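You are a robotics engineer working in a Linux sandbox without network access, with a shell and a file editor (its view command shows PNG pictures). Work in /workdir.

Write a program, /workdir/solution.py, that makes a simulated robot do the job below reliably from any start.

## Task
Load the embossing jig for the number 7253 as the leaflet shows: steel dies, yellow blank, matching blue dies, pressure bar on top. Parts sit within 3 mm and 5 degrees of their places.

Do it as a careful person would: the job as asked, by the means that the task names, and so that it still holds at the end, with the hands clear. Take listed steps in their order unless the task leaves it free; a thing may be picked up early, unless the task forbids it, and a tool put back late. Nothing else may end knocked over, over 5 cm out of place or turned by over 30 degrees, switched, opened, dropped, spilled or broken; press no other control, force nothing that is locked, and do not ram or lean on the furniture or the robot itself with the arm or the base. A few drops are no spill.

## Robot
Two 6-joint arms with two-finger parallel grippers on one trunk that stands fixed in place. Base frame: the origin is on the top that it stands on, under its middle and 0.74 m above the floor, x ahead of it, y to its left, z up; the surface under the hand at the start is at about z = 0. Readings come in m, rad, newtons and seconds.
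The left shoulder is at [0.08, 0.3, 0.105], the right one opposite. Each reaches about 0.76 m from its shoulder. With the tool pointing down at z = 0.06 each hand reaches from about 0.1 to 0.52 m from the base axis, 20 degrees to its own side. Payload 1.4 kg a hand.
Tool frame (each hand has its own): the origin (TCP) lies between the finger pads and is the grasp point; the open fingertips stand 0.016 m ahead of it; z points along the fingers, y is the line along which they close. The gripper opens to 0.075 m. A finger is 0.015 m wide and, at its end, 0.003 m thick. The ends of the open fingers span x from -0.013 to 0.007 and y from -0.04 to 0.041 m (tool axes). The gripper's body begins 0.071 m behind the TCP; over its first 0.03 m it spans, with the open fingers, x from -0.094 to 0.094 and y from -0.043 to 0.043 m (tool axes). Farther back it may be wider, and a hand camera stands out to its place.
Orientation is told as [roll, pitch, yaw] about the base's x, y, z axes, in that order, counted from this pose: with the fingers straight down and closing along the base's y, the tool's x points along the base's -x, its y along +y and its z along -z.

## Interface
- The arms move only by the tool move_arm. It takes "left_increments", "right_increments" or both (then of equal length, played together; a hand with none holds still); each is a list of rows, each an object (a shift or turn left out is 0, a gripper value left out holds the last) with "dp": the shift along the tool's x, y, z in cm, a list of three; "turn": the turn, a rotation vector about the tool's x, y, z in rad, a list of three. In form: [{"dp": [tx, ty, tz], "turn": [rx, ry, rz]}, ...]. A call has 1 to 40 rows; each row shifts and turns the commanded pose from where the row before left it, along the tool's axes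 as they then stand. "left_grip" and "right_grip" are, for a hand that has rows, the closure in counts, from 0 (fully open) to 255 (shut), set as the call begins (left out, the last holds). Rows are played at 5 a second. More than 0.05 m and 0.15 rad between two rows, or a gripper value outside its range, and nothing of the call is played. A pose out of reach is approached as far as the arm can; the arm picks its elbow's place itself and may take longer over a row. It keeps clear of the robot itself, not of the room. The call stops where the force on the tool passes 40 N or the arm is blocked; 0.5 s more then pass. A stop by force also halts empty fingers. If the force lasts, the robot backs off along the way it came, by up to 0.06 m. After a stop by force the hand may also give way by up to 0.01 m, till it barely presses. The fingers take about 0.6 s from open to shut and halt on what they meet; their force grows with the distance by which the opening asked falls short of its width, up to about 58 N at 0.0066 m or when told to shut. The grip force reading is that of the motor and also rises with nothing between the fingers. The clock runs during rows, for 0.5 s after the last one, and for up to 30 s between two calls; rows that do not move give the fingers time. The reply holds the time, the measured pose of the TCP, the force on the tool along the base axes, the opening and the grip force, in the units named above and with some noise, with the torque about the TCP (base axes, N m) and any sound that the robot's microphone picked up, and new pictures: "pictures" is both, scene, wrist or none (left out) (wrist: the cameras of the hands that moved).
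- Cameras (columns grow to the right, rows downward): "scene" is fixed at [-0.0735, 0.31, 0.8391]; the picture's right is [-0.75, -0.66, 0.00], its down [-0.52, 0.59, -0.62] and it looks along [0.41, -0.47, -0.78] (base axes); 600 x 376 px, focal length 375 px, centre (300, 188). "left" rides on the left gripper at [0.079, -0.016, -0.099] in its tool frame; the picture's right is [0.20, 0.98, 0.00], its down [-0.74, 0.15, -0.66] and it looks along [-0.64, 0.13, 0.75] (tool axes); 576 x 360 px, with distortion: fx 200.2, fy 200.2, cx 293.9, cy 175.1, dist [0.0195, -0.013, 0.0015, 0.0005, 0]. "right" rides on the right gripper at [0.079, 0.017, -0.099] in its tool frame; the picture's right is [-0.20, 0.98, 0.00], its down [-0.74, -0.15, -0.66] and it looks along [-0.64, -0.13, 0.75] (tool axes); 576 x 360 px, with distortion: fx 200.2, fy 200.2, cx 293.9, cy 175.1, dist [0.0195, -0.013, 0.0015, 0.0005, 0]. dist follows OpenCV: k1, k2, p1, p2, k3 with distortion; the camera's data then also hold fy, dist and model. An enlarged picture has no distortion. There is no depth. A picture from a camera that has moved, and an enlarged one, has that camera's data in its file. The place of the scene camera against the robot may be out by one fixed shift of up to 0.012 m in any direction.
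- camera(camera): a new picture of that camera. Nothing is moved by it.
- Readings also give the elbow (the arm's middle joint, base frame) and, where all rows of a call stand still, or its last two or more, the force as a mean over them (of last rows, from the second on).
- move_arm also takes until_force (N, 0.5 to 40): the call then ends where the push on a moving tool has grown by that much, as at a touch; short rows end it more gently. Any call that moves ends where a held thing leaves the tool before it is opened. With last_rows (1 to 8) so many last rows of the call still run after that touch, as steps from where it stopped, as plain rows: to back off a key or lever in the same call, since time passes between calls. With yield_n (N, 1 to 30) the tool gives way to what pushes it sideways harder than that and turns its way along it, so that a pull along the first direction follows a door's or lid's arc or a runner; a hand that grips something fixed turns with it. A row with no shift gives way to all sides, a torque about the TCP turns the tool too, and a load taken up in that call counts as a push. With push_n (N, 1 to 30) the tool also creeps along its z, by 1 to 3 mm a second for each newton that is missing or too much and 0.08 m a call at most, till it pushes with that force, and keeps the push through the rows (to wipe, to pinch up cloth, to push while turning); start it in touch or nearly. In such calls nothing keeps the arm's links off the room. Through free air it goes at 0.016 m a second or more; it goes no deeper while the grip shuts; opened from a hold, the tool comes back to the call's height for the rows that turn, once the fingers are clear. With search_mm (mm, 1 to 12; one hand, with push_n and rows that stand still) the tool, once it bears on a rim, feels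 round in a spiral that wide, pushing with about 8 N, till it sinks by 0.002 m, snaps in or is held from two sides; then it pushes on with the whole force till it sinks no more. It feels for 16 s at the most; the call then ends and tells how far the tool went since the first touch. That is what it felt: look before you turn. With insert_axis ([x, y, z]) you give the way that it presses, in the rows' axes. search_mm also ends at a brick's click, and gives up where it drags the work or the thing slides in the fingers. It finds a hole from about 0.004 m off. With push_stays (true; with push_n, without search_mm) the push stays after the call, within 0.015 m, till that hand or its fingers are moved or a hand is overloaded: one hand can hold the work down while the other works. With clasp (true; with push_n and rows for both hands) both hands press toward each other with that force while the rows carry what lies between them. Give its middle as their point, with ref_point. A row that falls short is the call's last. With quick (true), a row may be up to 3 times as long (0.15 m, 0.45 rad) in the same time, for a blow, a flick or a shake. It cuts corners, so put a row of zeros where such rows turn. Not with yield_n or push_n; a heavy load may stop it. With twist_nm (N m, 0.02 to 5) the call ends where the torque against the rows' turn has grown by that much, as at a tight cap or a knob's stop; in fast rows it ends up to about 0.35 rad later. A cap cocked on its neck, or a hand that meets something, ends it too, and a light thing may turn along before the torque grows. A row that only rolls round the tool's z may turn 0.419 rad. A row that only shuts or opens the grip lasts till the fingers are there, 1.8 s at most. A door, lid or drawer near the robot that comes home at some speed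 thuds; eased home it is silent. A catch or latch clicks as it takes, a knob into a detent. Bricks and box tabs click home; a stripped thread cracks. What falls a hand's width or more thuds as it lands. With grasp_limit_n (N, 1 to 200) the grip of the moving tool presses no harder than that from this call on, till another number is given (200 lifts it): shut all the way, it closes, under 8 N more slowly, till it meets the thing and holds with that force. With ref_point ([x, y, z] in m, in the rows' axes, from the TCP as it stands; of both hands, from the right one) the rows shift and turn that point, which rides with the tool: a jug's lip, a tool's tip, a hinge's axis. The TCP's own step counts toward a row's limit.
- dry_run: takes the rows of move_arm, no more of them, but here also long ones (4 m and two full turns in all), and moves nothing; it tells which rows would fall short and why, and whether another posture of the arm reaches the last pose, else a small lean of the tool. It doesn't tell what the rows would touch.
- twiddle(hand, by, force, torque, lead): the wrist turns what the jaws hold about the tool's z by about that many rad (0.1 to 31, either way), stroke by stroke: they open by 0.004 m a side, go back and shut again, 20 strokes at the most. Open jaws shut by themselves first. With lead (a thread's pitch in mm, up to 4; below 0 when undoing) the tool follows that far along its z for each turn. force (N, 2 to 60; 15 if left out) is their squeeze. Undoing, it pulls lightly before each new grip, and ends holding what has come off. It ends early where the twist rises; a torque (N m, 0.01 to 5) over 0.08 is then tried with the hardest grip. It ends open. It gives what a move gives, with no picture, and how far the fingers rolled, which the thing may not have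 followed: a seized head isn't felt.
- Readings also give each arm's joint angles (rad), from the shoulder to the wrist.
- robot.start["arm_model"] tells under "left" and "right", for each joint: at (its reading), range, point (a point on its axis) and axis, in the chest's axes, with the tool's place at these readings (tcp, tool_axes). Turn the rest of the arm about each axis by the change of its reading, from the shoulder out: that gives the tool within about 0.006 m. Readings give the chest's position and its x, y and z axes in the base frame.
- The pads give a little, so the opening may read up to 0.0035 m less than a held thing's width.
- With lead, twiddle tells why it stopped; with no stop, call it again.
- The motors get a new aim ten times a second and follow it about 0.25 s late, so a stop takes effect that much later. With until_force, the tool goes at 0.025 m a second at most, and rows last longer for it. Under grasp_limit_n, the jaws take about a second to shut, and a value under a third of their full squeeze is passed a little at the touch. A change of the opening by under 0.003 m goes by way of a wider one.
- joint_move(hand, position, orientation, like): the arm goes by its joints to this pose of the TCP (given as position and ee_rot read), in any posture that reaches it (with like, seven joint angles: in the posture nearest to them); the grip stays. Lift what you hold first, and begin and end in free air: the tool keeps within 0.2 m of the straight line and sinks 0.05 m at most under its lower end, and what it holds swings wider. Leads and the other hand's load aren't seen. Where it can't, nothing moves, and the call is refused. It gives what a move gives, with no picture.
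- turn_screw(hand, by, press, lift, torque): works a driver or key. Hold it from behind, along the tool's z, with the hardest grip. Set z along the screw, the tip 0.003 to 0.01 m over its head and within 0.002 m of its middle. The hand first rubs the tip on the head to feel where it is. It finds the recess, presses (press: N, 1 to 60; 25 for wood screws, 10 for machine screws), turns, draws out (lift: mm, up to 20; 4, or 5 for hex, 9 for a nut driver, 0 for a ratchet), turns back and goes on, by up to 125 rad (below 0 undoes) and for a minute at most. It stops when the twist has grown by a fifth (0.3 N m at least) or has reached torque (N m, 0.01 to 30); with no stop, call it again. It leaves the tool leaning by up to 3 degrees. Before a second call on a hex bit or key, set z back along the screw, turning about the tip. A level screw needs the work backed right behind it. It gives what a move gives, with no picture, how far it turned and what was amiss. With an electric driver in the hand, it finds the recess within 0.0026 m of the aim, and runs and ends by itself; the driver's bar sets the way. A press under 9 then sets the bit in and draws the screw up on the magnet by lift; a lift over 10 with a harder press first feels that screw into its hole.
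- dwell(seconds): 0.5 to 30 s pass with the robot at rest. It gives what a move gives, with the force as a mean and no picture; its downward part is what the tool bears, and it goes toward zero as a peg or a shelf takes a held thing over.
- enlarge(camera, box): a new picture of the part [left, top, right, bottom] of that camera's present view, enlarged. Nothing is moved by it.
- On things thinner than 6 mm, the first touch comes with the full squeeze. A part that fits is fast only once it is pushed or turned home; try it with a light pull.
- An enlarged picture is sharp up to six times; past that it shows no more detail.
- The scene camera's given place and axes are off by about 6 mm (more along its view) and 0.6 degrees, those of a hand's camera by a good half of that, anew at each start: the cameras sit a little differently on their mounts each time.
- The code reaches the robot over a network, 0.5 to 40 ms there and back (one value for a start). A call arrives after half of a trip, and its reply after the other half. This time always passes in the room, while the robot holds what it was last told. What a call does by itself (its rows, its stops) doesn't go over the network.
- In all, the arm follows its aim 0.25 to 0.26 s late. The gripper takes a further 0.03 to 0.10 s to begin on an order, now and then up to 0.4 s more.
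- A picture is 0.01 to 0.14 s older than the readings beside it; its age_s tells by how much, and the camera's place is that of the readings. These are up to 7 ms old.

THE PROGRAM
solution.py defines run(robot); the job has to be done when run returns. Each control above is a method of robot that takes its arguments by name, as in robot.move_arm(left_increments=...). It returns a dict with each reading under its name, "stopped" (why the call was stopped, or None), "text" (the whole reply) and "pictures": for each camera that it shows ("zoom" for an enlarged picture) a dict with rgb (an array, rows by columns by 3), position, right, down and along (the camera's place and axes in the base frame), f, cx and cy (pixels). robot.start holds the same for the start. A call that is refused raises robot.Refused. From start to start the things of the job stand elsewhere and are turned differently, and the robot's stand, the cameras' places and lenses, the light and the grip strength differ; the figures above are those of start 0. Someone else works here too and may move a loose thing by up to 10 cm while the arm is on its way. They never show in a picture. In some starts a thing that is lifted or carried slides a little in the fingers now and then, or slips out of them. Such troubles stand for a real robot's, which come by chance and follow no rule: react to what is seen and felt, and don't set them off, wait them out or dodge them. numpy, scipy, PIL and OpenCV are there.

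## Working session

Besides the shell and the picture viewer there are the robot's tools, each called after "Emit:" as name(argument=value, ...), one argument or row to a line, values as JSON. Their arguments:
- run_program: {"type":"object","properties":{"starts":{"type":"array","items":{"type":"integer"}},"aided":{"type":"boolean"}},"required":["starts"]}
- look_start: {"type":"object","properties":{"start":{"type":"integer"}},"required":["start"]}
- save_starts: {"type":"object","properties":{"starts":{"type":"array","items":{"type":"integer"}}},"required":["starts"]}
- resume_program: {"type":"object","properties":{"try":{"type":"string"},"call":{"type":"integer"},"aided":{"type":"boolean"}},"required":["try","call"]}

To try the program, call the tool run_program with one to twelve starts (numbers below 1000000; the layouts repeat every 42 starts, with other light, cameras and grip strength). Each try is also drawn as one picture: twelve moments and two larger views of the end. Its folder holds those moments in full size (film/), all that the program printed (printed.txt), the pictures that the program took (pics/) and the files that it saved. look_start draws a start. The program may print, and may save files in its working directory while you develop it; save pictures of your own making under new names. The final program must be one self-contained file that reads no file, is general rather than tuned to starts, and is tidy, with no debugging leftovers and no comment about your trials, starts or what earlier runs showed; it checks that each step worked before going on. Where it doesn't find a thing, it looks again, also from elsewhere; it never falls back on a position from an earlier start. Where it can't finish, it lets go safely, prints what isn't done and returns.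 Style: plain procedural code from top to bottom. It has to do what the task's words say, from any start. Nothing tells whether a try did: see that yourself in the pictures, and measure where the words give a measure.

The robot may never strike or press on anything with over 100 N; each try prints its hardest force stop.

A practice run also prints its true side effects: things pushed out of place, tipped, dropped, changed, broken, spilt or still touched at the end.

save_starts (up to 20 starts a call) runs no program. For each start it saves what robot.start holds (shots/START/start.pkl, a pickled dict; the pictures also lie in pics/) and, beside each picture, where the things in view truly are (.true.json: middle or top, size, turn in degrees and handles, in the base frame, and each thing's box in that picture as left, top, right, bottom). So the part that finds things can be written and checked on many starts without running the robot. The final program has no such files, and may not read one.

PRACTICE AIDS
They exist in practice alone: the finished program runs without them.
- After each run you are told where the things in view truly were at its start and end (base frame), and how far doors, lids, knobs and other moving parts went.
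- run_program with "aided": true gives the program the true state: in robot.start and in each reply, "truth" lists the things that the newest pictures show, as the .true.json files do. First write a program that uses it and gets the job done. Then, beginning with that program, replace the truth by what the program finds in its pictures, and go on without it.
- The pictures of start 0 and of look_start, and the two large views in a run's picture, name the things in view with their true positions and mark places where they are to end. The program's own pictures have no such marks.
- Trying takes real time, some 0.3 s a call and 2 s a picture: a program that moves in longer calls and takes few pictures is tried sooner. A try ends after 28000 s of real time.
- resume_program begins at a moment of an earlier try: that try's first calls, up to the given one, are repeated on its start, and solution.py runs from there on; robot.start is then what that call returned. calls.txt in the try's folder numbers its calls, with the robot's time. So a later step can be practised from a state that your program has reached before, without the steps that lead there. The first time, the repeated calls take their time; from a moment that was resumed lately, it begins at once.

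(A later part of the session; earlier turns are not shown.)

```bash
cd /workdir/dev; cat src/a_geometry.py src/c_motion.py; cat dbg.py opt.py opt3.py ld.py
```

```text
"""Loads the embossing jig: steel dies, yellow blank, blue dies, pressure bar.

The hand cameras find the things and measure their poses by fitting edge models to the pictures. Each part is
picked up, turned or handed over by way of the table where the arms need that, steered over its pins by sight
and lowered. Lengths are in metres, angles in radians, poses are 4 x 4 matrices in the base frame.
"""
from contextlib import suppress
from functools import lru_cache
from itertools import compress, product
from types import SimpleNamespace

import cv2
import numpy as np
from scipy.spatial.transform import Rotation

# ---------------------------------------------------------------- the things
# A thing's frame has its origin under its middle. A part's x runs across it and its y along it, toward the top
# of the digit. The jig's x runs along it and its y away from the yellow stripe.

NUMBER, DIES = '7253', ('steel', 'blue')
ORDER = ['steel ' + d for d in NUMBER] + ['blank'] + ['blue ' + d for d in NUMBER] + ['bar']
SIZE = {'jig': (0.29, 0.1, 0.016), 'steel': (0.032, 0.068, 0.014), 'blue': (0.032, 0.068, 0.014),
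        'blank': (0.045, 0.22, 0.001), 'bar': (0.018, 0.26, 0.014)}
COLOUR = {'jig': 'green', 'steel': 'grey', 'blue': 'blue', 'blank': 'yellow', 'bar': 'red'}
SEAT = {'steel': 0.016, 'blank': 0.032, 'blue': 0.033, 'bar': 0.047}
FEET, BATTEN, RELIEF, PIN_TOP, POST_TOP = 0.005, 0.018, 0.002, 0.045, 0.066
# Holes as (y, radius); pins and posts as (x, y, radius, radius of the tip, top).
HOLES = {kind: [(0.02645, 0.0032), (-0.02553, 0.0022)] for kind in DIES}
HOLES['bar'] = [(0.117, 0.0055), (-0.117, 0.0055)]
PINS = [(x, y, radius, tip, PIN_TOP) for x in (-0.075, -0.025, 0.025, 0.075)
        for y, radius, tip in ((0.02645, 0.0027, 0.0017), (-0.02553, 0.00175, 0.001))]
PINS += [(x, 0.0, 0.00465, 0.0032, POST_TOP) for x in (-0.117, 0.117)]
# Outlines of the digits, anticlockwise, in tenths of a millimetre.
DIGITS = {
    '7': """102,149 -102,149 -102,100 45,100 2,33 -32,-29 -53,-94 -58,-149 3,-149 7,-103 18,-57 30,-25 52,21
            102,102""",
    '2': """-57,138 -73,127 -87,111 -97,88 -100,69 -44,65 -35,86 -24,99 -7,105 10,105 23,101 34,91 39,78 39,55
            32,38 23,26 3,6 -51,-38 -90,-84 -104,-109 -104,-149 103,-149 103,-104 -33,-104 -19,-79 9,-54 62,-11
            86,19 94,34 98,51 97,87 89,109 81,120 65,134 49,142 20,150 -25,148""",
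    '5': """-88,149 -98,-16 -42,-16 -33,-7 -18,1 -9,3 15,1 30,-7 39,-18 46,-38 46,-57 38,-82 26,-94 10,-101
            -11,-102 -32,-95 -41,-86 -50,-68 -106,-73 -101,-95 -93,-110 -76,-128 -47,-143 -17,-150 13,-150
            43,-142 71,-127 88,-109 98,-92 105,-69 106,-28 98,1 85,21 73,32 54,43 26,50 -4,49 -41,34 -36,106
            89,106 89,149""",
    '3': """12,150 -24,147 -56,137 -84,113 -93,98 -99,69 -45,65 -37,86 -25,97 -10,103 3,103 23,98 31,90 38,74
            36,49 22,33 8,27 -31,24 -31,-21 7,-21 32,-31 44,-48 45,-69 39,-86 23,-99 -5,-103 -30,-94 -42,-80
            -48,-63 -105,-67 -102,-85 -93,-106 -84,-119 -63,-136 -37,-146 -19,-150 29,-148 59,-139 76,-128
            89,-115 103,-80 104,-59 101,-41 88,-19 76,-9 44,5 76,23 87,36 96,63 96,83 84,115 67,132 45,143"""}
DIGITS = {d: np.array([p.split(',') for p in text.split()], float) / 1e4 for d, text in DIGITS.items()}

# ---------------------------------------------------------------- the arms
# Joints: turn of the base, shoulder, elbow, wrist pitch, wrist side tilt, roll.

HANDS = ('left', 'right')
SIDE = {'left': 1, 'right': -1}
BASE = {hand: np.array([0.06, 0.3 * SIDE[hand], 0.105]) for hand in HANDS}
SHOULDER, UPPER_ARM, FOREARM, KINK, WRIST = 0.02, 0.264, np.hypot(0.245, 0.06), np.arctan2(0.06, 0.245), 0.074
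TOOL = np.array([0.044, 0.0, 0.1663])
LIMITS = np.array([[-2.58, 2.58], [-1.536, 2.059], [KINK + 0.15, 3.054], [-1.536, 1.536], [-1.535, 1.535],
                   [-2.059, 2.059]])
DOWN = np.diag([-1.0, 1.0, -1.0])
FRICTION = np.radians([0.08, 0.42, 0.45, 0.17, 0.14, 0.15])
OPEN = 0.075


def rotation(vector):
    return cv2.Rodrigues(np.asarray(vector, float).reshape(3, 1))[0]


def turn_of(matrix):
    return Rotation.from_matrix(matrix[:3, :3]).as_rotvec()


def rx(angle):
    return rotation([angle, 0, 0])


def ry(angle):
    return rotation([0, angle, 0])


def rz(angle):
    return rotation([0, 0, angle])


def pose(axes=np.eye(3), place=(0, 0, 0)):
    result = np.eye(4)
    result[:3, :3], result[:3, 3] = axes, place
    return result


def inverse(frame):
    return pose(frame[:3, :3].T, -frame[:3, :3].T @ frame[:3, 3])


def apply(frame, points):
    return np.asarray(points, float) @ frame[:3, :3].T + frame[:3, 3]


def shifted(frame, shift):
    return pose(frame[:3, :3], frame[:3, 3] + shift)


def raised(frame, height):
    return shifted(frame, [0, 0, height])


def distance(a, b):
    return np.linalg.norm(a[:3, 3] - b[:3, 3])


def yaw_of(frame):
    return np.arctan2(frame[1, 0], frame[0, 0])


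def tilt_of(frame):
    return np.arccos(np.clip(frame[2, 2], -1, 1))


def lying(x, y, z, yaw):
    return pose(rz(yaw), [x, y, z])


def wrap(angle):
    return (angle + np.pi) % (2 * np.pi) - np.pi


def unit(vectors):
    return vectors / (np.linalg.norm(vectors, axis=-1, keepdims=True) + 1e-12)


def ramp(value, zero, one):
    return np.clip((value - zero) / (one - zero), 0, 1)


def kind_of(name):
    return name.split()[0]


def corners(name, margin=0.0):
    width, length, height = SIZE[kind_of(name)]
    return np.array(list(product((-width / 2 - margin, width / 2 + margin),
                                 (-length / 2 - margin, length / 2 + margin), (0, height))))


def middle_of(name):
    return pose(place=[0, 0, SIZE[kind_of(name)][2] / 2])


def flips(name, frame):
    """The four poses of a part that fill the same box."""
    return [frame @ middle_of(name) @ pose(np.diag(signs)) @ inverse(middle_of(name))
            for signs in ((1, 1, 1), (-1, -1, 1), (1, -1, -1), (-1, 1, -1))]


def face_up(frame):
    """Which face of a thing at this pose is uppermost: 1, 2, 3 for its x, y, z, below zero for the opposite ones."""
    axis = int(abs(frame[2, :3]).argmax())
    return (axis + 1) * int(np.sign(frame[2, axis]))


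@lru_cache(None)
def stance(name, face):
    """A frame like a thing's own, and its size in it, for the thing standing with this face up."""
    size, up = np.array(SIZE[kind_of(name)]), np.eye(3)[abs(face) - 1] * np.sign(face)
    across = np.eye(3)[0 if abs(face) == 3 else 2]
    axes = np.c_[across, np.cross(up, across), up]
    return pose(axes, middle_of(name)[:3, 3] - up * size[abs(face) - 1] / 2), abs(size @ axes)


def foot_of(name, frame):
    return frame @ stance(name, face_up(frame))[0]


def settled(name, frame, z):
    """The pose at which a thing stands level, at height z, on the face that is lowest now."""
    foot = foot_of(name, frame)
    return lying(*foot[:2, 3], z, yaw_of(foot)) @ inverse(foot) @ frame


def slots(name):
    """The poses in the jig's frame that are right for a part."""
    kind = kind_of(name)
    if kind in DIES:
        return [lying(0.05 * (NUMBER.index(name[-1]) - 1.5), 0, SEAT[kind], 0)]
    return [lying(0, 0, SEAT[kind], yaw) for yaw in (np.pi / 2, -np.pi / 2)]


def forward(hand, joints):
    base, shoulder, elbow, wrist, side, roll = joints
    forearm, pitch = shoulder + elbow - KINK, shoulder + elbow + wrist - np.pi
    out = SHOULDER + UPPER_ARM * np.sin(shoulder) + FOREARM * np.sin(forearm) - WRIST * np.sin(pitch)
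    up = UPPER_ARM * np.cos(shoulder) + FOREARM * np.cos(forearm) - WRIST * np.cos(pitch)
    axes = rz(base) @ ry(pitch) @ rx(side) @ rz(roll) @ DOWN
    return pose(axes, BASE[hand] + [out * np.cos(base), out * np.sin(base), up] + axes @ TOOL)


def joints_for(hand, tool):
    """The joints for a tool pose; beyond its reach the arm is stretched toward it."""
    wrist = tool[:3, 3] - tool[:3, :3] @ TOOL - BASE[hand]
    base = np.arctan2(wrist[1], wrist[0])
    axes = rz(-base) @ tool[:3, :3] @ DOWN
    side, pitch = -np.arcsin(np.clip(axes[1, 2], -1, 1)), np.arctan2(axes[0, 2], axes[2, 2])
    out, up = np.hypot(wrist[0], wrist[1]) - SHOULDER + WRIST * np.sin(pitch), wrist[2] + WRIST * np.cos(pitch)
    bend = np.arccos(np.clip((out ** 2 + up ** 2 - UPPER_ARM ** 2 - FOREARM ** 2) / (2 * UPPER_ARM * FOREARM), -1, 1))
    shoulder = np.arctan2(out, up) - np.arctan2(FOREARM * np.sin(bend), UPPER_ARM + FOREARM * np.cos(bend))
    return np.array([base, shoulder, bend + KINK, np.pi + pitch - shoulder - bend - KINK, side,
                     np.arctan2(axes[1, 0], axes[1, 1])])


# ---------------------------------------------------------------- the robot's state

# The model holds for each arm six joint offsets, two rates of sag and a shift, then the jig's x, y and yaw.
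ARM_GUESS = [0, -0.005, 0.008, 0, 0, 0, 0.015, -0.003, 0, 0, -0.003]
ARM_DOUBT = [0.012, 0.012, 0.015, 0.035, 0.035, 0.04, 0.006, 0.005, 0.003, 0.003, 0.003]


class Trouble(Exception):
    """A step has not worked."""


def read_pose(reading, hand):
    return pose(Rotation.from_euler('xyz', reading[hand + '_ee_rot']).as_matrix() @ DOWN, reading[hand + '_position'])


def first_model(start):
    """The first guess at the model and its covariance. At the start the fingertips are read about right."""
    mix = np.eye(25)
    for first, hand in zip((0, 11), HANDS):
        tool = read_pose(start, hand)
        mix[first + 8:first + 11, first:first + 8] = np.transpose(
            [(tool - true_pose(1e-5 * e, hand, joints_for(hand, tool)))[:3, 3] for e in np.eye(25)[first:first + 8]]) / 1e-5
    return mix @ (ARM_GUESS * 2 + [0, 0, 0]), mix @ np.diag(np.square(ARM_DOUBT * 2 + [1, 1, 3])) @ mix.T


def new_bot(robot):
    """All that the program knows. traces holds the poses at which things were last seen for sure."""
    start = robot.start
    bot = SimpleNamespace(robot=robot, reading=start, arms={}, lenses={}, things={}, traces={}, loaded={}, held=None,
                          tried=[], duds=[], floor=np.zeros(FLOOR.shape[:2], np.float32))
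    bot.model, bot.doubt = first_model(start)
    for camera, picture in start['pictures'].items():
        bot.lenses[camera] = SimpleNamespace(pose=picture_pose(picture), f=picture['f'], cast=np.zeros(2),
                                             centre=np.array([picture['cx'], picture['cy']]),
                                             size=np.array(picture['rgb'].shape[1::-1]))
    for hand in HANDS:
        tool = read_pose(start, hand)
        bot.arms[hand] = SimpleNamespace(command=tool, side=np.zeros(6), trim=np.zeros(6), parked=False, adrift=False,
                                         mount=inverse(tool) @ bot.lenses[hand].pose)
    return bot


def forget(bot, name):
    bot.traces.setdefault(name, bot.things.pop(name))


def joint_errors(model, hand, joints):
    """How far the true joints are from their readings: fixed offsets, and the sag under the arm's weight."""
    errors = model[11 * HANDS.index(hand):]
    forearm = FOREARM * np.sin(joints[1] + joints[2] - KINK)
    return errors[:6] + [0, errors[6] * (2 * UPPER_ARM * np.sin(joints[1]) + forearm), errors[7] * forearm, 0, 0, 0]


def arm_shift(model, hand):
    return model[11 * HANDS.index(hand):][8:11]


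def true_pose(model, hand, joints):
    return shifted(forward(hand, joints + joint_errors(model, hand, joints)), arm_shift(model, hand))


def read_joints(bot, hand):
    return joints_for(hand, read_pose(bot.reading, hand))


def tool_pose(bot, hand):
    return true_pose(bot.model, hand, read_joints(bot, hand))


def motor_joints(bot, hand, tool):
    joints = joints_for(hand, shifted(tool, -arm_shift(bot.model, hand)))
    return joints - joint_errors(bot.model, hand, joints)


def radius_of(hand, frame):
    return np.linalg.norm(frame[:2, 3] - BASE[hand][:2])


def at_radius(hand, frame, radius):
    return shifted(frame, unit(np.r_[frame[:2, 3] - BASE[hand][:2], 0]) * (radius - radius_of(hand, frame)))


def leeway(bot, hand, tool):
    """The angle by which the joints, read and true, keep off their limits; below zero the pose is out of reach."""
    read, true = motor_joints(bot, hand, tool), joints_for(hand, at_radius(hand, tool, radius_of(hand, tool) + 0.003))
    least = joints_for(hand, shifted(tool, -arm_shift(bot.model, hand)))[2] - LIMITS[2, 0]
    return min(least, np.min([read - LIMITS[:, 0], LIMITS[:, 1] - read]),
               np.min([true - LIMITS[:, 0], LIMITS[:, 1] - true]) + 0.035)


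def opening(bot, hand):
    return bot.reading[hand + '_gripper_width']


def learn(bot, hand, name, found, z):
    """Corrects the model by the sight of a thing that lies level at height z; the jig also keeps its place.

    Returns the thing's pose under the corrected model.
    """
    joints, in_tool = read_joints(bot, hand), inverse(tool_pose(bot, hand)) @ found.pose

    def misfit(model):
        frame = true_pose(model, hand, joints) @ in_tool
        return np.r_[frame[:2, 3] - model[-3:-1], frame[2, 3] - z, -frame[1, 2], frame[0, 2],
                     wrap(yaw_of(frame) - model[-1])]

    used = list(range(6)) if name == 'jig' else [2, 3, 4]
    noise = (4 * found.error + np.diag(np.square([0.0013] * 3 + [0.006] * 3)))[np.ix_(used, used)]
    slopes = np.transpose([misfit(bot.model + 1e-5 * e) - misfit(bot.model) for e in np.eye(25)])[used] / 1e-5
    error = misfit(bot.model)[used]

    def surprise():
        return error @ np.linalg.solve(slopes @ bot.doubt @ slopes.T + noise, error)

    if name == 'jig' and surprise() > 25:
        bot.doubt[-3:, -3:] += np.eye(3)
    if surprise() < 40:
        gain = bot.doubt @ slopes.T @ np.linalg.inv(slopes @ bot.doubt @ slopes.T + noise)
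        bot.model, bot.doubt = bot.model - gain @ error, bot.doubt - gain @ slopes @ bot.doubt
        bot.doubt += np.diag(np.square(([0.0004] * 8 + [0.0001] * 3) * 2 + [0.0003, 0.0003, 0.001]))
    return tool_pose(bot, hand) @ in_tool


def look(bot, camera, points=None):
    """A new view from a camera: all that it sees, or enlarged so that it just shows these points."""
    lens = bot.lenses[camera]
    if camera in HANDS:
        lens.pose = tool_pose(bot, camera) @ bot.arms[camera].mount
    middle, half = lens.size / 2, lens.size / 2
    if points is not None:
        pixels = np.clip(project(lens, points), 0, lens.size)
        half = half * np.clip((np.ptp(pixels, axis=0) / lens.size).max(), 1 / 6, 1)
        middle = np.clip((pixels.min(0) + pixels.max(0)) / 2, half, lens.size - half)
    box = [int(value) for value in np.round([*(middle - half), *(middle + half)])]
    view = make_view(bot.robot.enlarge(camera=camera, box=box)['pictures']['zoom'], lens.pose, lens.cast)
    view.clear[:3], view.clear[-3:], view.clear[:, :3], view.clear[:, -3:] = 0, 0, 0, 0
    if camera in HANDS:
        cover_hand(view, tool_pose(bot, camera), opening(bot, camera))
    return view


# ---------------------------------------------------------------- moving

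def between(start, goal, step, angle):
    """Poses along the straight way to the goal, the goal included."""
    shift, turn = goal[:3, 3] - start[:3, 3], turn_of(inverse(start) @ goal)
    count = max(1, int(np.ceil(max(np.linalg.norm(shift) / step, np.linalg.norm(turn) / angle))))
    return [pose(start[:3, :3] @ rotation(turn * s), start[:3, 3] + shift * s) for s in np.arange(1, count + 1) / count]


def row_to(start, goal):
    step = inverse(start) @ goal
    return {'dp': (100 * step[:3, 3]).tolist(), 'turn': turn_of(step).tolist()}


def play(bot, hand, rows, width=None, **options):
    """Plays rows. A stop or a row that falls short leaves the arm adrift: its commanded pose is only known roughly."""
    arm = bot.arms[hand]
    arm.parked = False
    if width is not None:
        options[hand + '_grip'] = int(round(255 * (1 - np.clip(width, 0, OPEN) / OPEN)))
    for first in range(0, len(rows), 40):
        bot.reading = bot.robot.move_arm(**{hand + '_increments': rows[first:first + 40]}, **options)
        arm.adrift |= bool(bot.reading['stopped']) or 'out of reach' in bot.reading['text']
        if bot.reading['stopped']:
            raise Trouble(f"the {hand} arm was stopped: {bot.reading['stopped']}")


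def anchor(bot, hand):
    """Makes the measured pose the commanded one, by a move that goes nowhere."""
    arm, reading = bot.arms[hand], bot.reading
    arm.command, arm.trim = read_pose(reading, hand), np.zeros(6)
    with suppress(bot.robot.Refused):
        bot.reading = bot.robot.joint_move(hand=hand, position=reading[hand + '_position'],
                                           orientation=reading[hand + '_ee_rot'], like=reading[hand + '_joint angles'])
        arm.adrift = False


def move(bot, hand, goals, width=None, step=0.03, rest=1, free=True):
    """Takes the tool through the goals, leading each joint by its friction. In free air it learns what else lags."""
    if bot.arms[hand].adrift:
        anchor(bot, hand)
    arm, here, last, rows = bot.arms[hand], tool_pose(bot, hand), read_joints(bot, hand), []
    for goal in goals:
        for frame in between(here, goal, step, 0.12):
            wanted = motor_joints(bot, hand, frame)
            arm.side, last = np.clip(arm.side + (wanted - last) / 0.0015, -1, 1), wanted
            for command in between(arm.command, forward(hand, wanted + arm.trim + FRICTION * arm.side), 0.045, 0.145):
                rows.append(row_to(arm.command, command))
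                arm.command = command
        here = goal
    play(bot, hand, rows + [{}] * rest, width)
    if free:
        arm.trim = arm.trim + 0.7 * (last - read_joints(bot, hand))
        arm.adrift |= abs(arm.trim).max() > 0.04
        if distance(tool_pose(bot, hand), here) > 0.025:
            arm.adrift = True
            raise Trouble(f'the {hand} arm has not got to its goal')


def lower(bot, hand, goal, step, up=(0, 0, 1)):
    """Comes down on a line through the goal step by step, so that friction keeps each joint on one side."""
    height = max(tool_pose(bot, hand)[2, 3] - goal[2, 3], 0)
    for rest in np.linspace(height, 0, int(np.ceil(height / step)) + 1)[1:]:
        if tool_pose(bot, hand)[2, 3] - goal[2, 3] > rest + 0.0005:
            move(bot, hand, [shifted(goal, np.multiply(up, rest / up[2]))], step=0.012)


def sink(bot, hand, goal):
    """Goes down toward the goal until it is there or rests on something, pressing only lightly."""
    lead = 0.008
    while lead < 0.015:
        height = tool_pose(bot, hand)[2, 3] - goal[2, 3]
        if height < 0.002:
            return
        move(bot, hand, [raised(goal, max(height - lead, 0.007 - lead))], step=0.003, rest=2, free=False)
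        if tool_pose(bot, hand)[2, 3] - goal[2, 3] > height - 0.0015:
            lead += 0.005


def lift(bot, hand, height):
    """Raises the hand, straight up as far as the arm reaches."""
    here = tool_pose(bot, hand)
    move(bot, hand, [within_reach(bot, hand, raised(here, height * s)) for s in (0.1, 0.4, 0.7, 1)], step=0.008)


def grip(bot, hand, width, **options):
    play(bot, hand, [{}] * 5, width, **options)




# ======================= development wrapper =======================
import pickle as _pk, time as _tm, traceback as _tb, os as _os, sys as _sys
np.set_printoptions(precision=1, suppress=True, linewidth=170)
BUDGET = 1500
_D = SimpleNamespace(calls=0, c0=0, n=0, bot=None, t0=_tm.time(), truth={}, log=[])
_print = print
def _p(*a):
    with open('dbg.txt', 'a') as f: _print('[%3d %4.0f]' % (_D.calls, _tm.time() - _D.t0), *a, file=f)
def print(*a): _p('!!', *a); _print('[%d]' % _D.calls, *a)
def _fmt(T): return '%s r%s y%.1f' % (1000 * T[:3, 3], np.degrees([-T[1, 2], T[0, 2]]), np.degrees(yaw_of(T)))
class _R:
    def __init__(s, r): s.r = r; s.start = r.start; s.Refused = r.Refused
    def __getattr__(s, k):
        f = getattr(s.r, k)
        def g(**a):
            if _D.calls - _D.c0 > BUDGET: _p('BUDGET'); raise SystemExit
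            _D.calls += 1; o = f(**a)
            if o.get('truth'): _D.last_truth = o['truth']
            if k == 'dry_run' and 'short' in o['text']: _p('dry', o['text'][:200])
            if k == 'move_arm' and ('sound' in o['text'] or 'short' in o['text'] or o['stopped']): _p('MOVE', o['stopped'], [l for l in o['text'].split('\n') if 'sound' in l or 'short' in l or 'stopped' in l])
            return o
        return g
_play = play
def play(bot, hand, rows, width=None, **o):
    try: _play(bot, hand, rows, width, **o)
    finally: _D.log.append(('move', dict(id=_D.calls, hand=hand, rows=len(rows), cmd=joints_for(hand, bot.arms[hand].command), q=read_joints(bot, hand), F=bot.reading[hand + '_contact_force'], w=opening(bot, hand), t=bot.reading['time_s'], by=_sys._getframe(2).f_code.co_name)))
_anchor = anchor
def anchor(bot, hand):
    a = bot.arms[hand]; c, t = a.command, a.trim; _anchor(bot, hand); _p(' anchor', hand, 'REFUSED' if a.adrift else '', 1000 * (c - a.command)[:3, 3], np.degrees(t), _sys._getframe(2).f_code.co_name)
_look = look
def look(bot, camera, points=None):
    v = _look(bot, camera, points); v.id = _D.calls; v.camera = camera
    d = dict(vars(v)); d.pop('maps'); d['rgb'] = cv2.imencode('.jpg', v.rgb.astype(np.uint8), [cv2.IMWRITE_JPEG_QUALITY, 98, cv2.IMWRITE_JPEG_SAMPLING_FACTOR, cv2.IMWRITE_JPEG_SAMPLING_FACTOR_444])[1]; d['clear'] = cv2.imencode('.png', v.clear.astype(np.uint8))[1]
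    d['truth'] = getattr(_D, 'last_truth', None); d['cast'] = bot.lenses[camera].cast.copy()
    if camera in HANDS: d.update(tool=tool_pose(bot, camera), q=read_joints(bot, camera), side=bot.arms[camera].side.copy(), width=opening(bot, camera))
    _D.log.append(('view', d)); return v
_fit = fit
def fit(views, name, guess, spread, doubt, riders={}, screens={}, pinned=False):
    f = _fit(views, name, guess, spread, doubt, riders, screens, pinned)
    _D.log.append(('fit', dict(views=[v.id for v in views], poses=[v.pose.copy() for v in views], name=name, guess=guess, spread=spread, doubt=doubt, riders=dict(riders), screens=dict(screens), pinned=pinned, pose=f.pose, quality=f.quality, by=[n for n in (_sys._getframe(i).f_code.co_name for i in (2, 3, 4, 5)) if n not in ('fit_thing', 'fit_around', '<listcomp>')][0], error=getattr(f, 'error', None))))
    if VERBOSE > 1: _p('   fit', name, 'q%.2f' % f.quality, getattr(f, 'count', 0), _fmt(f.pose), 'moved', 1000 * (f.pose - guess)[:3, 3])
    return f
_KIND = {'steel': 'steel die', 'blue': 'nylon die', 'blank': 'plate blank', 'bar': 'pressure bar', 'jig': 'embossing jig'}
def _true(name, T):
    t = getattr(_D, 'last_truth', None)
    if isinstance(t, dict): t = t.get('things')
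    c = [x for x in t or [] if x['name'] == _KIND[kind_of(name)]]
    if not c: return ''
    x = min(c, key=lambda x: np.linalg.norm(np.array(x['centre']) - T[:3, 3]))
    return 'TRUE[%d %d z%d y%d t%d]' % (1000 * x['centre'][0], 1000 * x['centre'][1], 1000 * x['foot_top_z'][0], x['yaw'], x['tilt'])
def _wrap(name, after):
    f = globals()[name]
    def g(*a, **k):
        r = f(*a, **k); after(r, *a, **k); return r
    globals()[name] = g
VERBOSE = 1
_wrap('find_mount', lambda r, b, h: _p('mount', h, 1000 * b.arms[h].mount[:3, 3]))
_wrap('calibrate', lambda r, b, h: _p('calib', h, np.degrees(b.model[11 * HANDS.index(h):][:8]), 1000 * arm_shift(b.model, h), _fmt(b.things['jig'])))
_wrap('choose_grasp', lambda r, b, n: r and _p('GRASP', n, r[0], 'cost %.1f span %.0f' % (r[1].cost, r[1].span * 1000), 'z-axis', 100 * r[1].tool[:3, 2], 'at', _fmt(b.things[n])))
_wrap('choose_push', lambda r, b, n: r and _p('PUSH', n, r[0], 'z-axis', 100 * r[1][0][:3, 2], 'x', 100 * r[1][0][:3, 0], 'n', len(r[1]), 'shift', 1000 * r[2], 'at', _fmt(b.things[n])))
_wrap('see_held', lambda r, b, v=None, p=0: None if v is not None else _p(' held', 1000 * b.held.pose[:3, 3], 'n', np.round(100 * b.held.pose[:3, 2]), r, 'w%.1f' % (1000 * opening(b, b.held.hand))))
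def _both(r, b, d=0, pinned=0):
    T = inverse(b.things['jig']) @ tool_pose(b, b.held.hand) @ b.held.pose
    s = min(slots(b.held.name), key=lambda s: np.linalg.norm(s[:2, :2] - T[:2, :2])); fs = [e for k, e in _D.log[-60:] if k == 'fit' and e['views'][0] >= _D.calls - 3]
    _p(' both z', 1000 * r, 'rel', _fmt(inverse(s) @ T), 'q', *['%.2f' % max(e['quality'] for e in fs if e['name'] == n) for n in ('jig', b.held.name)], 'Fz %.0f' % b.reading[b.held.hand + '_contact_force'][2], 'in', 1000 * b.held.pose[:3, 3], _true(b.held.name, tool_pose(b, b.held.hand) @ b.held.pose))
_wrap('see_both', _both)
_wrap('sight', lambda r, b, h, n, first=False: _p(' sight', _fmt(b.things[n]), _true(n, b.things[n]), 'tool', 1000 * (inverse(b.things[n]) @ tool_pose(b, h))[:3, 3], 'q%.2f' % _D.log[-1][1]['quality']))
_wrap('set_aside', lambda r, b: _p(' aside'))
_wrap('sits', lambda r, b, h, n: r and _p('SEATED', n, _fmt(inverse(b.things['jig'] @ b.loaded[n]) @ max(_D.log[-2:], key=lambda e: e[1]['quality'])[1]['pose']), 'q%.2f' % _D.log[-1][1]['quality'], 'jig', _fmt(b.things['jig']), _true('jig', b.things['jig'])))
_wrap('search_near', lambda r, b, c, n, *a: _p(' NEAR', c, n, *((_fmt(b.things[n]), 'tilt %.0f' % np.degrees(tilt_of(b.things[n])), _true(n, b.things[n])) if n in b.things else ('none', _true(n, b.traces[n]))), 'q%.2f' % _D.log[-1][1]['quality']))
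def _state(bot, tag):
    d = dict(vars(bot)); d['robot'] = None; d['reading'] = {k: v for k, v in bot.reading.items() if k != 'pictures'}; d['tried'] = []
    _pk.dump((d, _D.calls), open('state_%s.pkl' % tag.replace(' ', ''), 'wb'))
_wrap('new_bot', lambda r, x: setattr(_D, 'bot', r))
def _after_survey(r, b):
    for n, T in b.things.items(): _p('  thing', n, _fmt(T)) if VERBOSE > 0 else None
    _p('survey found', len(b.things)); cv2.imwrite('floor.png', np.clip(obstacles(b, [], 0) * 2500, 0, 255).astype(np.uint8).T[::-1, ::-1])
_wrap('survey', _after_survey)
_load = load
def load(bot, name):
    if name in bot.loaded: return True
    if STOP == name: raise SystemExit
    _state(bot, name); _p('=== LOAD', name, 'call', _D.calls); return _load(bot, name)
_run = run
RESUME = None; STOP = None
def run(robot):
    global new_bot, survey
    robot = _R(robot); _D.t0 = _tm.time()
    if RESUME:
        d, _D.calls = _pk.load(open(RESUME, 'rb')); bot = SimpleNamespace(**d); bot.robot = robot; _D.bot = bot; _D.c0 = _D.calls
        new_bot = lambda r: bot; survey = lambda b: True
    try: _run(robot)
    except SystemExit: pass
    except Exception: print(_tb.format_exc())
    _p('end'); _state(_D.bot, 'end'); _pk.dump(_D.log, open('log.pkl', 'wb'))
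_wrap('choose_drag', lambda r, b, n: _p('DRAG', n, *((r[0], 1000 * r[1].tool[:3, 3], 'shift', 1000 * r[2]) if r else ('none',)), 'at', _fmt(b.things[n])))
VERBOSE=1; STOP=None; BUDGET=1800

VERBOSE=1; BUDGET=220
_run3 = run
def run(robot):
    global RESUME, STOP
    import glob
    S = {p: _pk.load(open(p, 'rb'))[0] for p in glob.glob('/workdir/dev/st_*.pkl')}
    RESUME = min(S, key=lambda p: abs(S[p]['reading']['time_s'] - robot.start['time_s']) + 1000 * np.linalg.norm(np.subtract(S[p]['reading']['right_position'], robot.start['right_position'])) + 1000 * np.linalg.norm(np.subtract(S[p]['reading']['left_position'], robot.start['left_position'])))
    STOP = ([n for n in ORDER if n not in S[RESUME]['loaded']] + [None])[1]
    _p('RESUME', RESUME, STOP)
    _run3(robot)
import pickle, cv2, numpy as np, sol
from sol import *
np.set_printoptions(precision=1, suppress=True, linewidth=170)
def fmt(T): return '%s r%s y%.1f' % (1000 * T[:3, 3], np.degrees([-T[1, 2], T[0, 2]]), np.degrees(yaw_of(T)))
def load_log(path):
    L=pickle.load(open(path,'rb'))
    return {d['id']:d for k,d in L if k=='view'}, [d for k,d in L if k=='fit']
def view(d, pose_=None):
    rgb=cv2.imdecode(d['rgb'],1)
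    v=make_view(dict(rgb=rgb,f=d['f'],cx=d['centre'][0],cy=d['centre'][1]), d['pose'] if pose_ is None else pose_, d['cast'].copy())
    v.clear=cv2.imdecode(d['clear'],0).astype(np.float32); v.id=d['id']
    return v
def draw(v,name=None,frame=None,riders={},scale=1,mask=True,screens={}):
    im=cv2.resize(v.rgb[...,::-1].astype(np.uint8),None,fx=scale,fy=scale,interpolation=cv2.INTER_CUBIC)
    if mask:
        c=cv2.findContours((cv2.resize(v.clear,None,fx=scale,fy=scale)<0.5).astype(np.uint8),cv2.RETR_LIST,cv2.CHAIN_APPROX_SIMPLE)[0]
        cv2.drawContours(im,c,-1,(255,0,255),1)
    if name:
        for piece,where in {name:frame,**{p:frame@s for p,s in riders.items()}}.items():
            for pts,t,n,col,rule in edges(piece,where,v.pose[:3,3],piece!=name):
                if not len(pts): continue
                for p in project(v,apply(where,pts)):
                    if abs(p).max()<1e4: cv2.circle(im,(int(p[0]*scale*16-8),int(p[1]*scale*16-8)),12,{'rim':(0,0,255),'foot':(0,255,255),'crease':(255,255,0),'hole':(0,255,0),'pin':(255,0,255)}[rule],-1,cv2.LINE_AA,4)
    return im
def remask(v,d):
    v.clear=np.ones_like(v.clear); v.clear[:3], v.clear[-3:], v.clear[:, :3], v.clear[:, -3:] = 0, 0, 0, 0
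    if 'tool' in d: cover_hand(v, v.pose@inverse(d['pose'])@d['tool'], d['width'])
    return v
```

```bash
cd /workdir/dev; cat src/e_job.py; ls ../runs/048_start63; tail -60 ../runs/048_start63/dbg.txt | cut -c1-220
```

```text
# ---------------------------------------------------------------- looking round

ON_TABLE = [0.03, 0.03, 0.008, 0.02, 0.02, 0.3]
ANYHOW = [0.03, 0.03, 0.03, 0.08, 0.08, 0.3]
FALLEN = [0.02, 0.02, 0.02, 0.08, 0.08, 0.08]
TUMBLED = [0.03, 0.03, 0.02, 0.25, 0.25, 0.3]
# Rounds of a search: the side to which the hand is swung, the turns of the arm's base, the hand's pitch.
ROUNDS = [(1, (1.2, 0.65, 0.1, -0.45), -0.3), (-1, (0.6, 0.1, -0.4, -0.9), -0.5), (1, (1.6, 0.9, 0.35, -0.2), -0.6)]


def rest_height(name):
    return {'jig': FEET, 'blank': BATTEN}.get(name, 0.0)


def height_under(name, frame):
    """The height of what a level part lies on: the blank may be on its batten or on the table."""
    return rest_height(name) * (frame[2, 3] > rest_height(name) / 2)


def lookout(base, side, shoulder=-0.35, pitch=-0.3):
    """A high posture with the hand swung to one side so that its camera looks down."""
    return np.array([base, shoulder, np.pi + pitch - shoulder - 1.45, 1.45, -0.62 * side, 1.57 * side])


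def find_mount(bot, hand):
    """Corrects the camera's place on the hand by where it sees the two fingertips."""
    arm, rays = bot.arms[hand], {-1: [], 1: []}
    for base in (0.0, 0.4, -0.3, 0.7, 1.0, 1.3, 1.6, 0.85, 0.55, 0.2, -0.15, -0.5):
        swing_to(bot, hand, lookout(base * SIDE[hand], SIDE[hand]))
        tips = {side: np.array([0.006, side * (opening(bot, hand) / 2 + 0.002), 0.013]) for side in (-1, 1)}
        tool = tool_pose(bot, hand)
        view = look(bot, hand, apply(tool, [tips[-1] - [0, 0.025, 0], tips[1] + [0, 0.025, 0]]))
        for side, tip in tips.items():
            ray = fingertip(view, apply(tool, tip))
            if ray is not None:
                rays[side].append(np.eye(3) - np.outer(*[arm.mount[:3, :3] @ ray] * 2))
        for one, other in product(rays[-1], rays[1]):
            place = np.linalg.solve(one + other, one @ tips[-1] + other @ tips[1])
            if np.linalg.norm(one @ (place - tips[-1])) < 0.001 and np.linalg.norm(place - arm.mount[:3, 3]) < 0.018:
                arm.mount = pose(arm.mount[:3, :3], place)
                return
    print(f'The {hand} camera has not seen its fingertips; its place is taken as given.')


def screens_for(bot, name):
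    """The parts that may stand between a camera and this thing."""
    screens = {other: frame for other, frame in bot.things.items() if other not in (name, 'jig')}
    if name != 'jig' and 'jig' in bot.things:
        screens.update({other: bot.things['jig'] @ seat for other, seat in bot.loaded.items() if other != name})
    return {other: frame for other, frame in screens.items()
            if name not in bot.things or distance(frame, bot.things[name]) < 0.3}


def hide_stripe(bot, views, name):
    """Keeps the jig's yellow stripe from being taken for a piece of the blank."""
    for view in views if name == 'blank' and 'jig' in bot.things else []:
        cover(view, apply(bot.things['jig'], ground((0, -0.045), (0.1, 0.005), 0.005, SIZE['jig'][2]).reshape(-1, 3)))
        view.maps['yellow'] *= view.clear


def fit_thing(bot, views, name, guess, spread, doubt, pinned=False):
    hide_stripe(bot, views, name)
    return fit(views, name, guess, spread, doubt, bot.loaded if name == 'jig' else {}, screens_for(bot, name), pinned)


def fit_around(bot, views, name, guess, spread, doubt, rings=2):
    """Fits from the guess and, as long as the fit is poor, from places ever farther round it."""
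    fits = []
    for x, y in sorted(product(range(-rings, rings + 1), repeat=2), key=np.linalg.norm):
        fits.append(fit_thing(bot, views, name, guess @ pose(place=[x * doubt, y * doubt, 0]), spread, doubt))
        if fits[-1].quality > 0.62:
            break
    return max(fits, key=lambda found: found.quality)


def laid_down(view, name, frame, z):
    """A pose seen from afar, moved along the line of sight to the height z at which the thing lies."""
    foot = foot_of(name, frame)[:3, 3]
    ray = foot + [0, 0, stance(name, face_up(frame))[1][2]] - view.pose[:3, 3]
    return settled(name, shifted(frame, ray * (z - foot[2]) / ray[2]), z)


def identify(view, kind, spot):
    """The name of the die that lies near a spot and its fit, or None twice."""
    _, name, guess = best_match(view, [f'{kind} {digit}' for digit in NUMBER], pose(place=spot), 0.03, range(0, 360, 8))
    agreement, name, guess = read_digit(view, kind, fit([view], name, guess, ON_TABLE, 0.005).pose)
    found = fit([view], name, guess, ON_TABLE, 0.003) if agreement > 0.65 else None
    return (name, found) if found and found.quality > 0.4 else (None, None)


def is_level(name, frame, slack=1):
    """Whether a part at this pose lies level, with any face up, on the table or on its batten."""
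    foot = foot_of(name, frame)
    return tilt_of(foot) < 0.06 * slack and foot[2, 3] < rest_height(name) + 0.008 * slack


def shows(view, name, found):
    """Whether a fit is that of this part. A die must show its digit the right way round, or none if it is hidden."""
    kind, side = kind_of(name), facing(name, apply(inverse(found.pose), view.pose[:3, 3]))
    if kind not in DIES:
        pixels = project(view, apply(found.pose, part_points(name)))[None]
        coloured = sample(view.maps[COLOUR[kind]], pixels).mean() > 0.025
        return coloured and found.quality > 0.5 and (name == 'blank' or found.ends > 0.3)
    agreement, seen, frame = read_digit(view, kind, found.pose)
    if side == 0 or (side, kind) == (-1, 'steel'):
        return found.quality > 0.6 and agreement < 0.45
    return (found.quality > 0.42 and agreement > (0.65 if face_up(frame) == 3 else 0.55) and seen == name
            and np.allclose(frame, found.pose))


def search_near(bot, hand, name, place, reach):
    """Looks round a place for a part that may have fallen over, lean on something or lie on top of it."""
    kind, (x, y), wide = kind_of(name), place[:2], reach + SIZE[kind_of(name)][1] / 2
    view = look(bot, hand, np.array(list(product((x - wide, x + wide), (y - wide, y + wide), (0.02,)))))
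    others = {other: frame for other, frame in screens_for(bot, name).items() if kind_of(other) == kind}
    guesses = (tumbled_dies(view, name, np.array([x, y, 0.025]), reach, others) if kind in DIES
               else tumbled_strips(view, name, place, reach))
    fits = [fit_thing(bot, [view], name, guess, TUMBLED, 0.005) for guess in guesses]
    for _ in range(3):
        fits = sorted((found for found in fits if found.quality > 0.35), key=merit, reverse=True)
        if not fits:
            return
        middle = fits[0].pose @ middle_of(name)
        close = look(bot, hand, apply(fits[0].pose, corners(name, 0.025)))
        near = [distance(found.pose @ middle_of(name), middle) < 0.03 for found in fits]
        finer = [fit_thing(bot, [close], name, found.pose, TUMBLED, 0.004) for found in list(compress(fits, near))[:16]]
        for found in sorted(finer, key=merit, reverse=True):
            if -0.02 < foot_of(name, found.pose)[2, 3] < 0.09 and shows(close, name, found):
                far = distance(close.pose, found.pose) > 0.3 and is_level(name, found.pose, 2)
                z = height_under(name, found.pose)
                bot.things[name] = laid_down(close, name, found.pose, z) if far else found.pose
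                return
        fits = list(compress(fits, np.logical_not(near)))


def merit(found):
    return found.quality + 0.3 * found.ends


def scan(bot, camera, wanted):
    """Looks for those of the wanted things that are missing in what one camera sees now; returns that view."""
    wide = look(bot, camera)
    lost = [name for name in wanted if name != 'jig' and name in bot.traces and camera in HANDS]
    for name in lost:
        below = apply(bot.traces[name], corners(name)) * [1, 1, 0] + [0, 0, 0.02]
        if name not in bot.things and visible(wide, below, {}).mean() > 0.5:
            search_near(bot, camera, name, bot.traces[name][:3, 3], 0.1)
    missing = [name for name in wanted if name not in bot.things]
    for name in [name for name in missing if name in ('jig', 'blank', 'bar')]:
        best, guesses = 0.6, long_guesses(wide, name, rest_height(name))
        for guess in guesses if name in lost else []:
            search_near(bot, camera, name, guess[:3, 3], 0.03)
        for guess in guesses if name not in bot.things else []:
            close = look(bot, camera, apply(guess, corners(name, 0.025)))
            for flip in (0, np.pi) if name == 'jig' else (0,):
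                found = fit_thing(bot, [close], name, guess @ pose(rz(flip)), ANYHOW, 0.012)
                if found.quality > best and (name != 'jig' or shows_stripe(close, found.pose)):
                    best, bot.things[name] = found.quality, laid_down(wide, name, found.pose, rest_height(name))
    for kind in sorted({kind_of(name) for name in missing} & set(DIES)):
        for spot in die_spots(wide, kind):
            known = [frame[:3, 3] for name, frame in bot.things.items() if kind_of(name) in DIES]
            if any(np.linalg.norm(place[:2] - spot[:2]) < 0.035 for place in known) or is_dud(bot, spot):
                continue
            close = look(bot, camera, spot + np.array(list(product((-0.055, 0.055), (-0.055, 0.055), (0.01,)))))
            name, found = identify(close, kind, spot)
            if name and name not in bot.loaded:
                bot.things[name] = laid_down(close, name, found.pose, 0)
            else:
                bot.duds.append(spot)
                for name in lost:
                    if name not in bot.things and distance(bot.traces[name], pose(place=spot)) < 0.3:
                        search_near(bot, camera, name, spot, 0.025)
            if all(name in bot.things for name in missing if kind_of(name) == kind):
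                break
    return wide


def is_dud(bot, spot):
    """Whether a spot is on the robot or has twice been looked at in vain."""
    on_robot = np.linalg.norm(spot) < 0.06 or (spot[0] < 0.1 and 0.17 < abs(spot[1]) < 0.43)
    return on_robot or sum(np.linalg.norm(dud - spot) < 0.025 for dud in bot.duds) > 1


def sweep(bot, wanted, thorough=False):
    """Looks over the table from above, hand after hand, and with the scene camera; returns the hands' views."""
    views = []
    for side, bases, pitch in ROUNDS:
        bot.duds = []
        for hand in HANDS:
            park(bot, other_hand(hand))
            rise(bot, hand)
            from_afar = {name: bot.things.pop(name) for name in wanted
                         if thorough and name in bot.things and radius_of(hand, bot.things[name]) + 0.15
                         < radius_of(other_hand(hand), bot.things[name])}
            for base in bases:
                swing_to(bot, hand, lookout(base * SIDE[hand], side * SIDE[hand], pitch=pitch))
                views.append(scan(bot, hand, wanted))
                if not thorough and all(name in bot.things for name in wanted):
                    return views
            bot.things = {**from_afar, **bot.things}
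        if not all(name in bot.things for name in wanted):
            scan(bot, 'scene', wanted)
        if all(name in bot.things for name in wanted):
            break
    return views


def aim_at(bot, hand, point, side, shoulder):
    """Swings the hand to a high posture from which its camera looks at a point."""
    options = []
    for base, pitch, tilt in product(np.arange(-1.0, 1.3, 0.1), (-0.25, -0.45, -0.65), (0.35, 0.6, 0.85)):
        joints = lookout(base * SIDE[hand], side * SIDE[hand], shoulder, pitch)
        joints[4] = np.sign(joints[4]) * tilt
        tool = forward(hand, joints)
        seen = apply(inverse(tool @ bot.arms[hand].mount), point)
        if tool[2, 3] > 0.3 and np.linalg.norm(tool[:2, 3]) > 0.17:
            options.append((np.linalg.norm(unit(seen) - [0, -0.33, 0.94]) + 0.5 * seen[2], tuple(joints)))
    swing_to(bot, hand, np.array(min(options)[1]))


def look_from_above(bot, name, frame, side):
    """Looks for a thing at this pose with the nearer hand."""
    hand = nearer_hand(frame)
    park(bot, other_hand(hand))
    rise(bot, hand)
    aim_at(bot, hand, frame[:3, 3], side, 0.0)
    scan(bot, hand, [name])


def find(bot, name):
    """Seeks a missing thing from where the hands are, then over its last known place, then all over the table."""
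    for hand in HANDS:
        if name not in bot.things and not bot.arms[hand].parked:
            scan(bot, hand, [name])
    for side in (1, -1):
        if name not in bot.things and name in bot.traces:
            look_from_above(bot, name, bot.traces[name], side)
    if name not in bot.things:
        scan(bot, 'scene', [name])
    if name not in bot.things:
        sweep(bot, [name])
    if name not in bot.things:
        raise Trouble(f'the {name} is nowhere to be seen')


def look_again(bot, name, side):
    """Measures a part anew, and cuts down the room that was left to the leaflet beside it."""
    frame = bot.things[name]
    near = (np.linalg.norm(FLOOR - frame[:3, 3], axis=2) < 0.2) & (FLOOR[..., 0] > 0.2)
    bot.floor[near & (0.03 < bot.floor) & (bot.floor < 0.28)] *= 0.8
    forget(bot, name)
    look_from_above(bot, name, frame, side)


def calibrate(bot, hand):
    """Learns the arm's joint errors from views of the jig out of several high postures."""
    for side, shoulder in ((1, -0.45), (1, 0.15), (-1, 0.0), (-1, -0.45)):
        aim_at(bot, hand, bot.things['jig'][:3, 3], side, shoulder)
        known = bot.things['jig']
        guess = min(long_guesses(look(bot, hand), 'jig', FEET), key=lambda frame: distance(frame, known), default=known)
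        guess = guess @ pose(rz(np.pi * (np.cos(yaw_of(guess) - yaw_of(known)) < 0)))
        close = look(bot, hand, apply(guess, corners('jig', 0.025)))
        found = fit_around(bot, [close], 'jig', best_match(close, ['jig'], guess, 0.04, range(-8, 9, 2))[2], ANYHOW, 0.012, 1)
        if found.quality > 0.6:
            bot.things['jig'] = learn(bot, hand, 'jig', found, FEET)
    park(bot, hand)


def survey(bot):
    """Finds the jig, calibrates both arms on it, then finds the parts and maps all else."""
    for hand in HANDS:
        rise(bot, hand)
        find_mount(bot, hand)
        park(bot, hand)
    find(bot, 'jig')
    for hand in HANDS:
        calibrate(bot, hand)
    map_floor(bot, sweep(bot, ORDER, thorough=True))
    return True


calls.txt
dbg.txt
film
film.png
floor.png
log.pkl
pics
printed.txt
solution.py
state_blank.pkl
state_blue7.pkl
state_end.pkl
state_steel2.pkl
state_steel3.pkl
state_steel5.pkl
state_steel7.pkl
[648  850] dry left hand would fall short: row 20 (row 20: the arm would meet the robot's body; short by 0.02 m and 0.0 rad; no clear posture reaches the last pose from here; it does with the tool turned by [-0.209,
[649  850] dry left hand would fall short: row 20 (row 20: the arm would meet the robot's body; short by 0.004 m and 0.0 rad; no clear posture reaches the last pose from here; it does with the tool turned by [-0.192
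[650  850] dry left hand would fall short: row 20 (row 20: the arm would meet the robot's body; short by 0.031 m and 0.0 rad; no clear posture reaches the last pose from here; it does with the tool turned by [-0.035
[651  850] dry left hand would fall short: row 20 (row 20: the arm would meet the robot's body; short by 0.032 m and 0.0 rad; no clear posture reaches the last pose from here; it does with the tool turned by [-0.209
[652  850] dry left hand would fall short: row 20 (row 20: the arm would meet the robot's body; short by 0.015 m and 0.0 rad; no clear posture reaches the last pose from here; it does with the tool turned by [-0.244
[653  850] GRASP blue 7 left cost 2.7 span 32 z-axis [  4.5 -16.8 -98.5] at [78.4 47.1  0. ] r[-0.  0.] y-123.2
[655  853]  sight [76.9 47.2  2.7] r[-0. -0.] y-123.2 TRUE[75 49 z0 y-124 t0] tool [-2.2  1.7 96.3] q0.99
[668  858]  sight [77.6 46.8  2.2] r[-0. -0.] y-123.1 TRUE[75 49 z0 y-124 t0] tool [-0.1 -1.9 37.6] q0.96
[673  861]  sight [78.6 47.2  2.1] r[-0. -0.] y-122.8 TRUE[75 49 z0 y-124 t0] tool [ 0.8 -0.8 20.6] q0.91
[676  864]  held [-4.5  0.2 20.8] n [ 17.  -0. -99.] True w31.0
[676  864] !! The left arm has no clear way.
[678  867]  held [-4.5  0.2 20.8] n [ 17.  -0. -99.] True w31.0
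[678  867] !! The left arm has no clear way.
[679  868]  held [-4.5  0.2 20.8] n [ 17.  -0. -99.] True w31.0
[679  868] !! The left arm has no clear way.
[680  868]  held [-4.5  0.2 20.8] n [ 17.  -0. -99.] True w31.0
[680  871] !! There is no free place for the blue 7.
[681  873]  held [-4.5  0.2 20.8] n [ 17.  -0. -99.] True w31.0
[681  876] !! There is no free place for the blue 7.
[682  878]  held [-4.5  0.2 20.8] n [ 17.  -0. -99.] True w31.0
[682  881] !! There is no free place for the blue 7.
[683  883]  held [-4.6  0.2 20.8] n [ 17.  -0. -99.] True w31.0
[683  886] !! There is no free place for the blue 7.
[684  888]  held [-4.5  0.2 20.8] n [ 17.  -0. -99.] True w31.0
[684  891] !! There is no free place for the blue 7.
[685  893]  held [-4.5  0.2 20.8] n [ 17.  -0. -99.] True w31.0
[685  896] !! There is no free place for the blue 7.
[686  898]  held [-4.5  0.2 20.8] n [ 17.  -0. -99.] True w31.0
[686  901] !! There is no free place for the blue 7.
[687  903]  held [-4.5  0.2 20.8] n [ 17.  -0. -99.] True w31.0
[687  906] !! There is no free place for the blue 7.
[688  908]  held [-4.5  0.2 20.8] n [ 17.  -0. -99.] True w31.0
[688  911] !! There is no free place for the blue 7.
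[689  914]  held [-4.6  0.2 20.8] n [ 17.  -0. -99.] True w31.0
[689  916] !! There is no free place for the blue 7.
[690  919]  held [-4.6  0.2 20.8] n [ 17.  -0. -99.] True w31.0
[690  922] !! There is no free place for the blue 7.
[691  924]  held [-4.5  0.2 20.8] n [ 17.  -0. -99.] True w31.0
[691  927] !! There is no free place for the blue 7.
[692  929]  held [-4.5  0.2 20.8] n [ 17.  -0. -99.] True w31.0
[692  932] !! There is no free place for the blue 7.
[693  934]  held [-4.6  0.2 20.8] n [ 17.  -0. -99.] True w31.0
[693  937] !! There is no free place for the blue 7.
[694  939]  held [-4.5  0.2 20.8] n [ 17.  -0. -99.] True w31.0
[694  942] !! There is no free place for the blue 7.
[695  944]  held [-4.6  0.2 20.8] n [ 17.  -0. -99.] True w31.0
[695  947] !! There is no free place for the blue 7.
[696  949]  held [-4.5  0.2 20.8] n [ 17.  -0. -99.] True w31.0
[696  952] !! There is no free place for the blue 7.
[697  954]  held [-4.5  0.2 20.8] n [ 17.  -0. -99.] True w31.0
[697  957] !! There is no free place for the blue 7.
[698  959]  held [-4.5  0.2 20.8] n [ 17.  -0. -99.] True w31.0
[698  962] !! There is no free place for the blue 7.
[699  964]  held [-4.5  0.2 20.8] n [ 17.  -0. -99.] True w31.0
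[699  966] !! There is no free place for the blue 7.
[700  968]  held [-4.5  0.2 20.8] n [ 17.  -0. -99.] True w31.0
[700  971] !! There is no free place for the blue 7.
[700  974] !! There is no free place for the blue 7.
[722 1000] !! Not done: blue 7, blue 2, blue 5, blue 3, bar.
[722 1000] end
```

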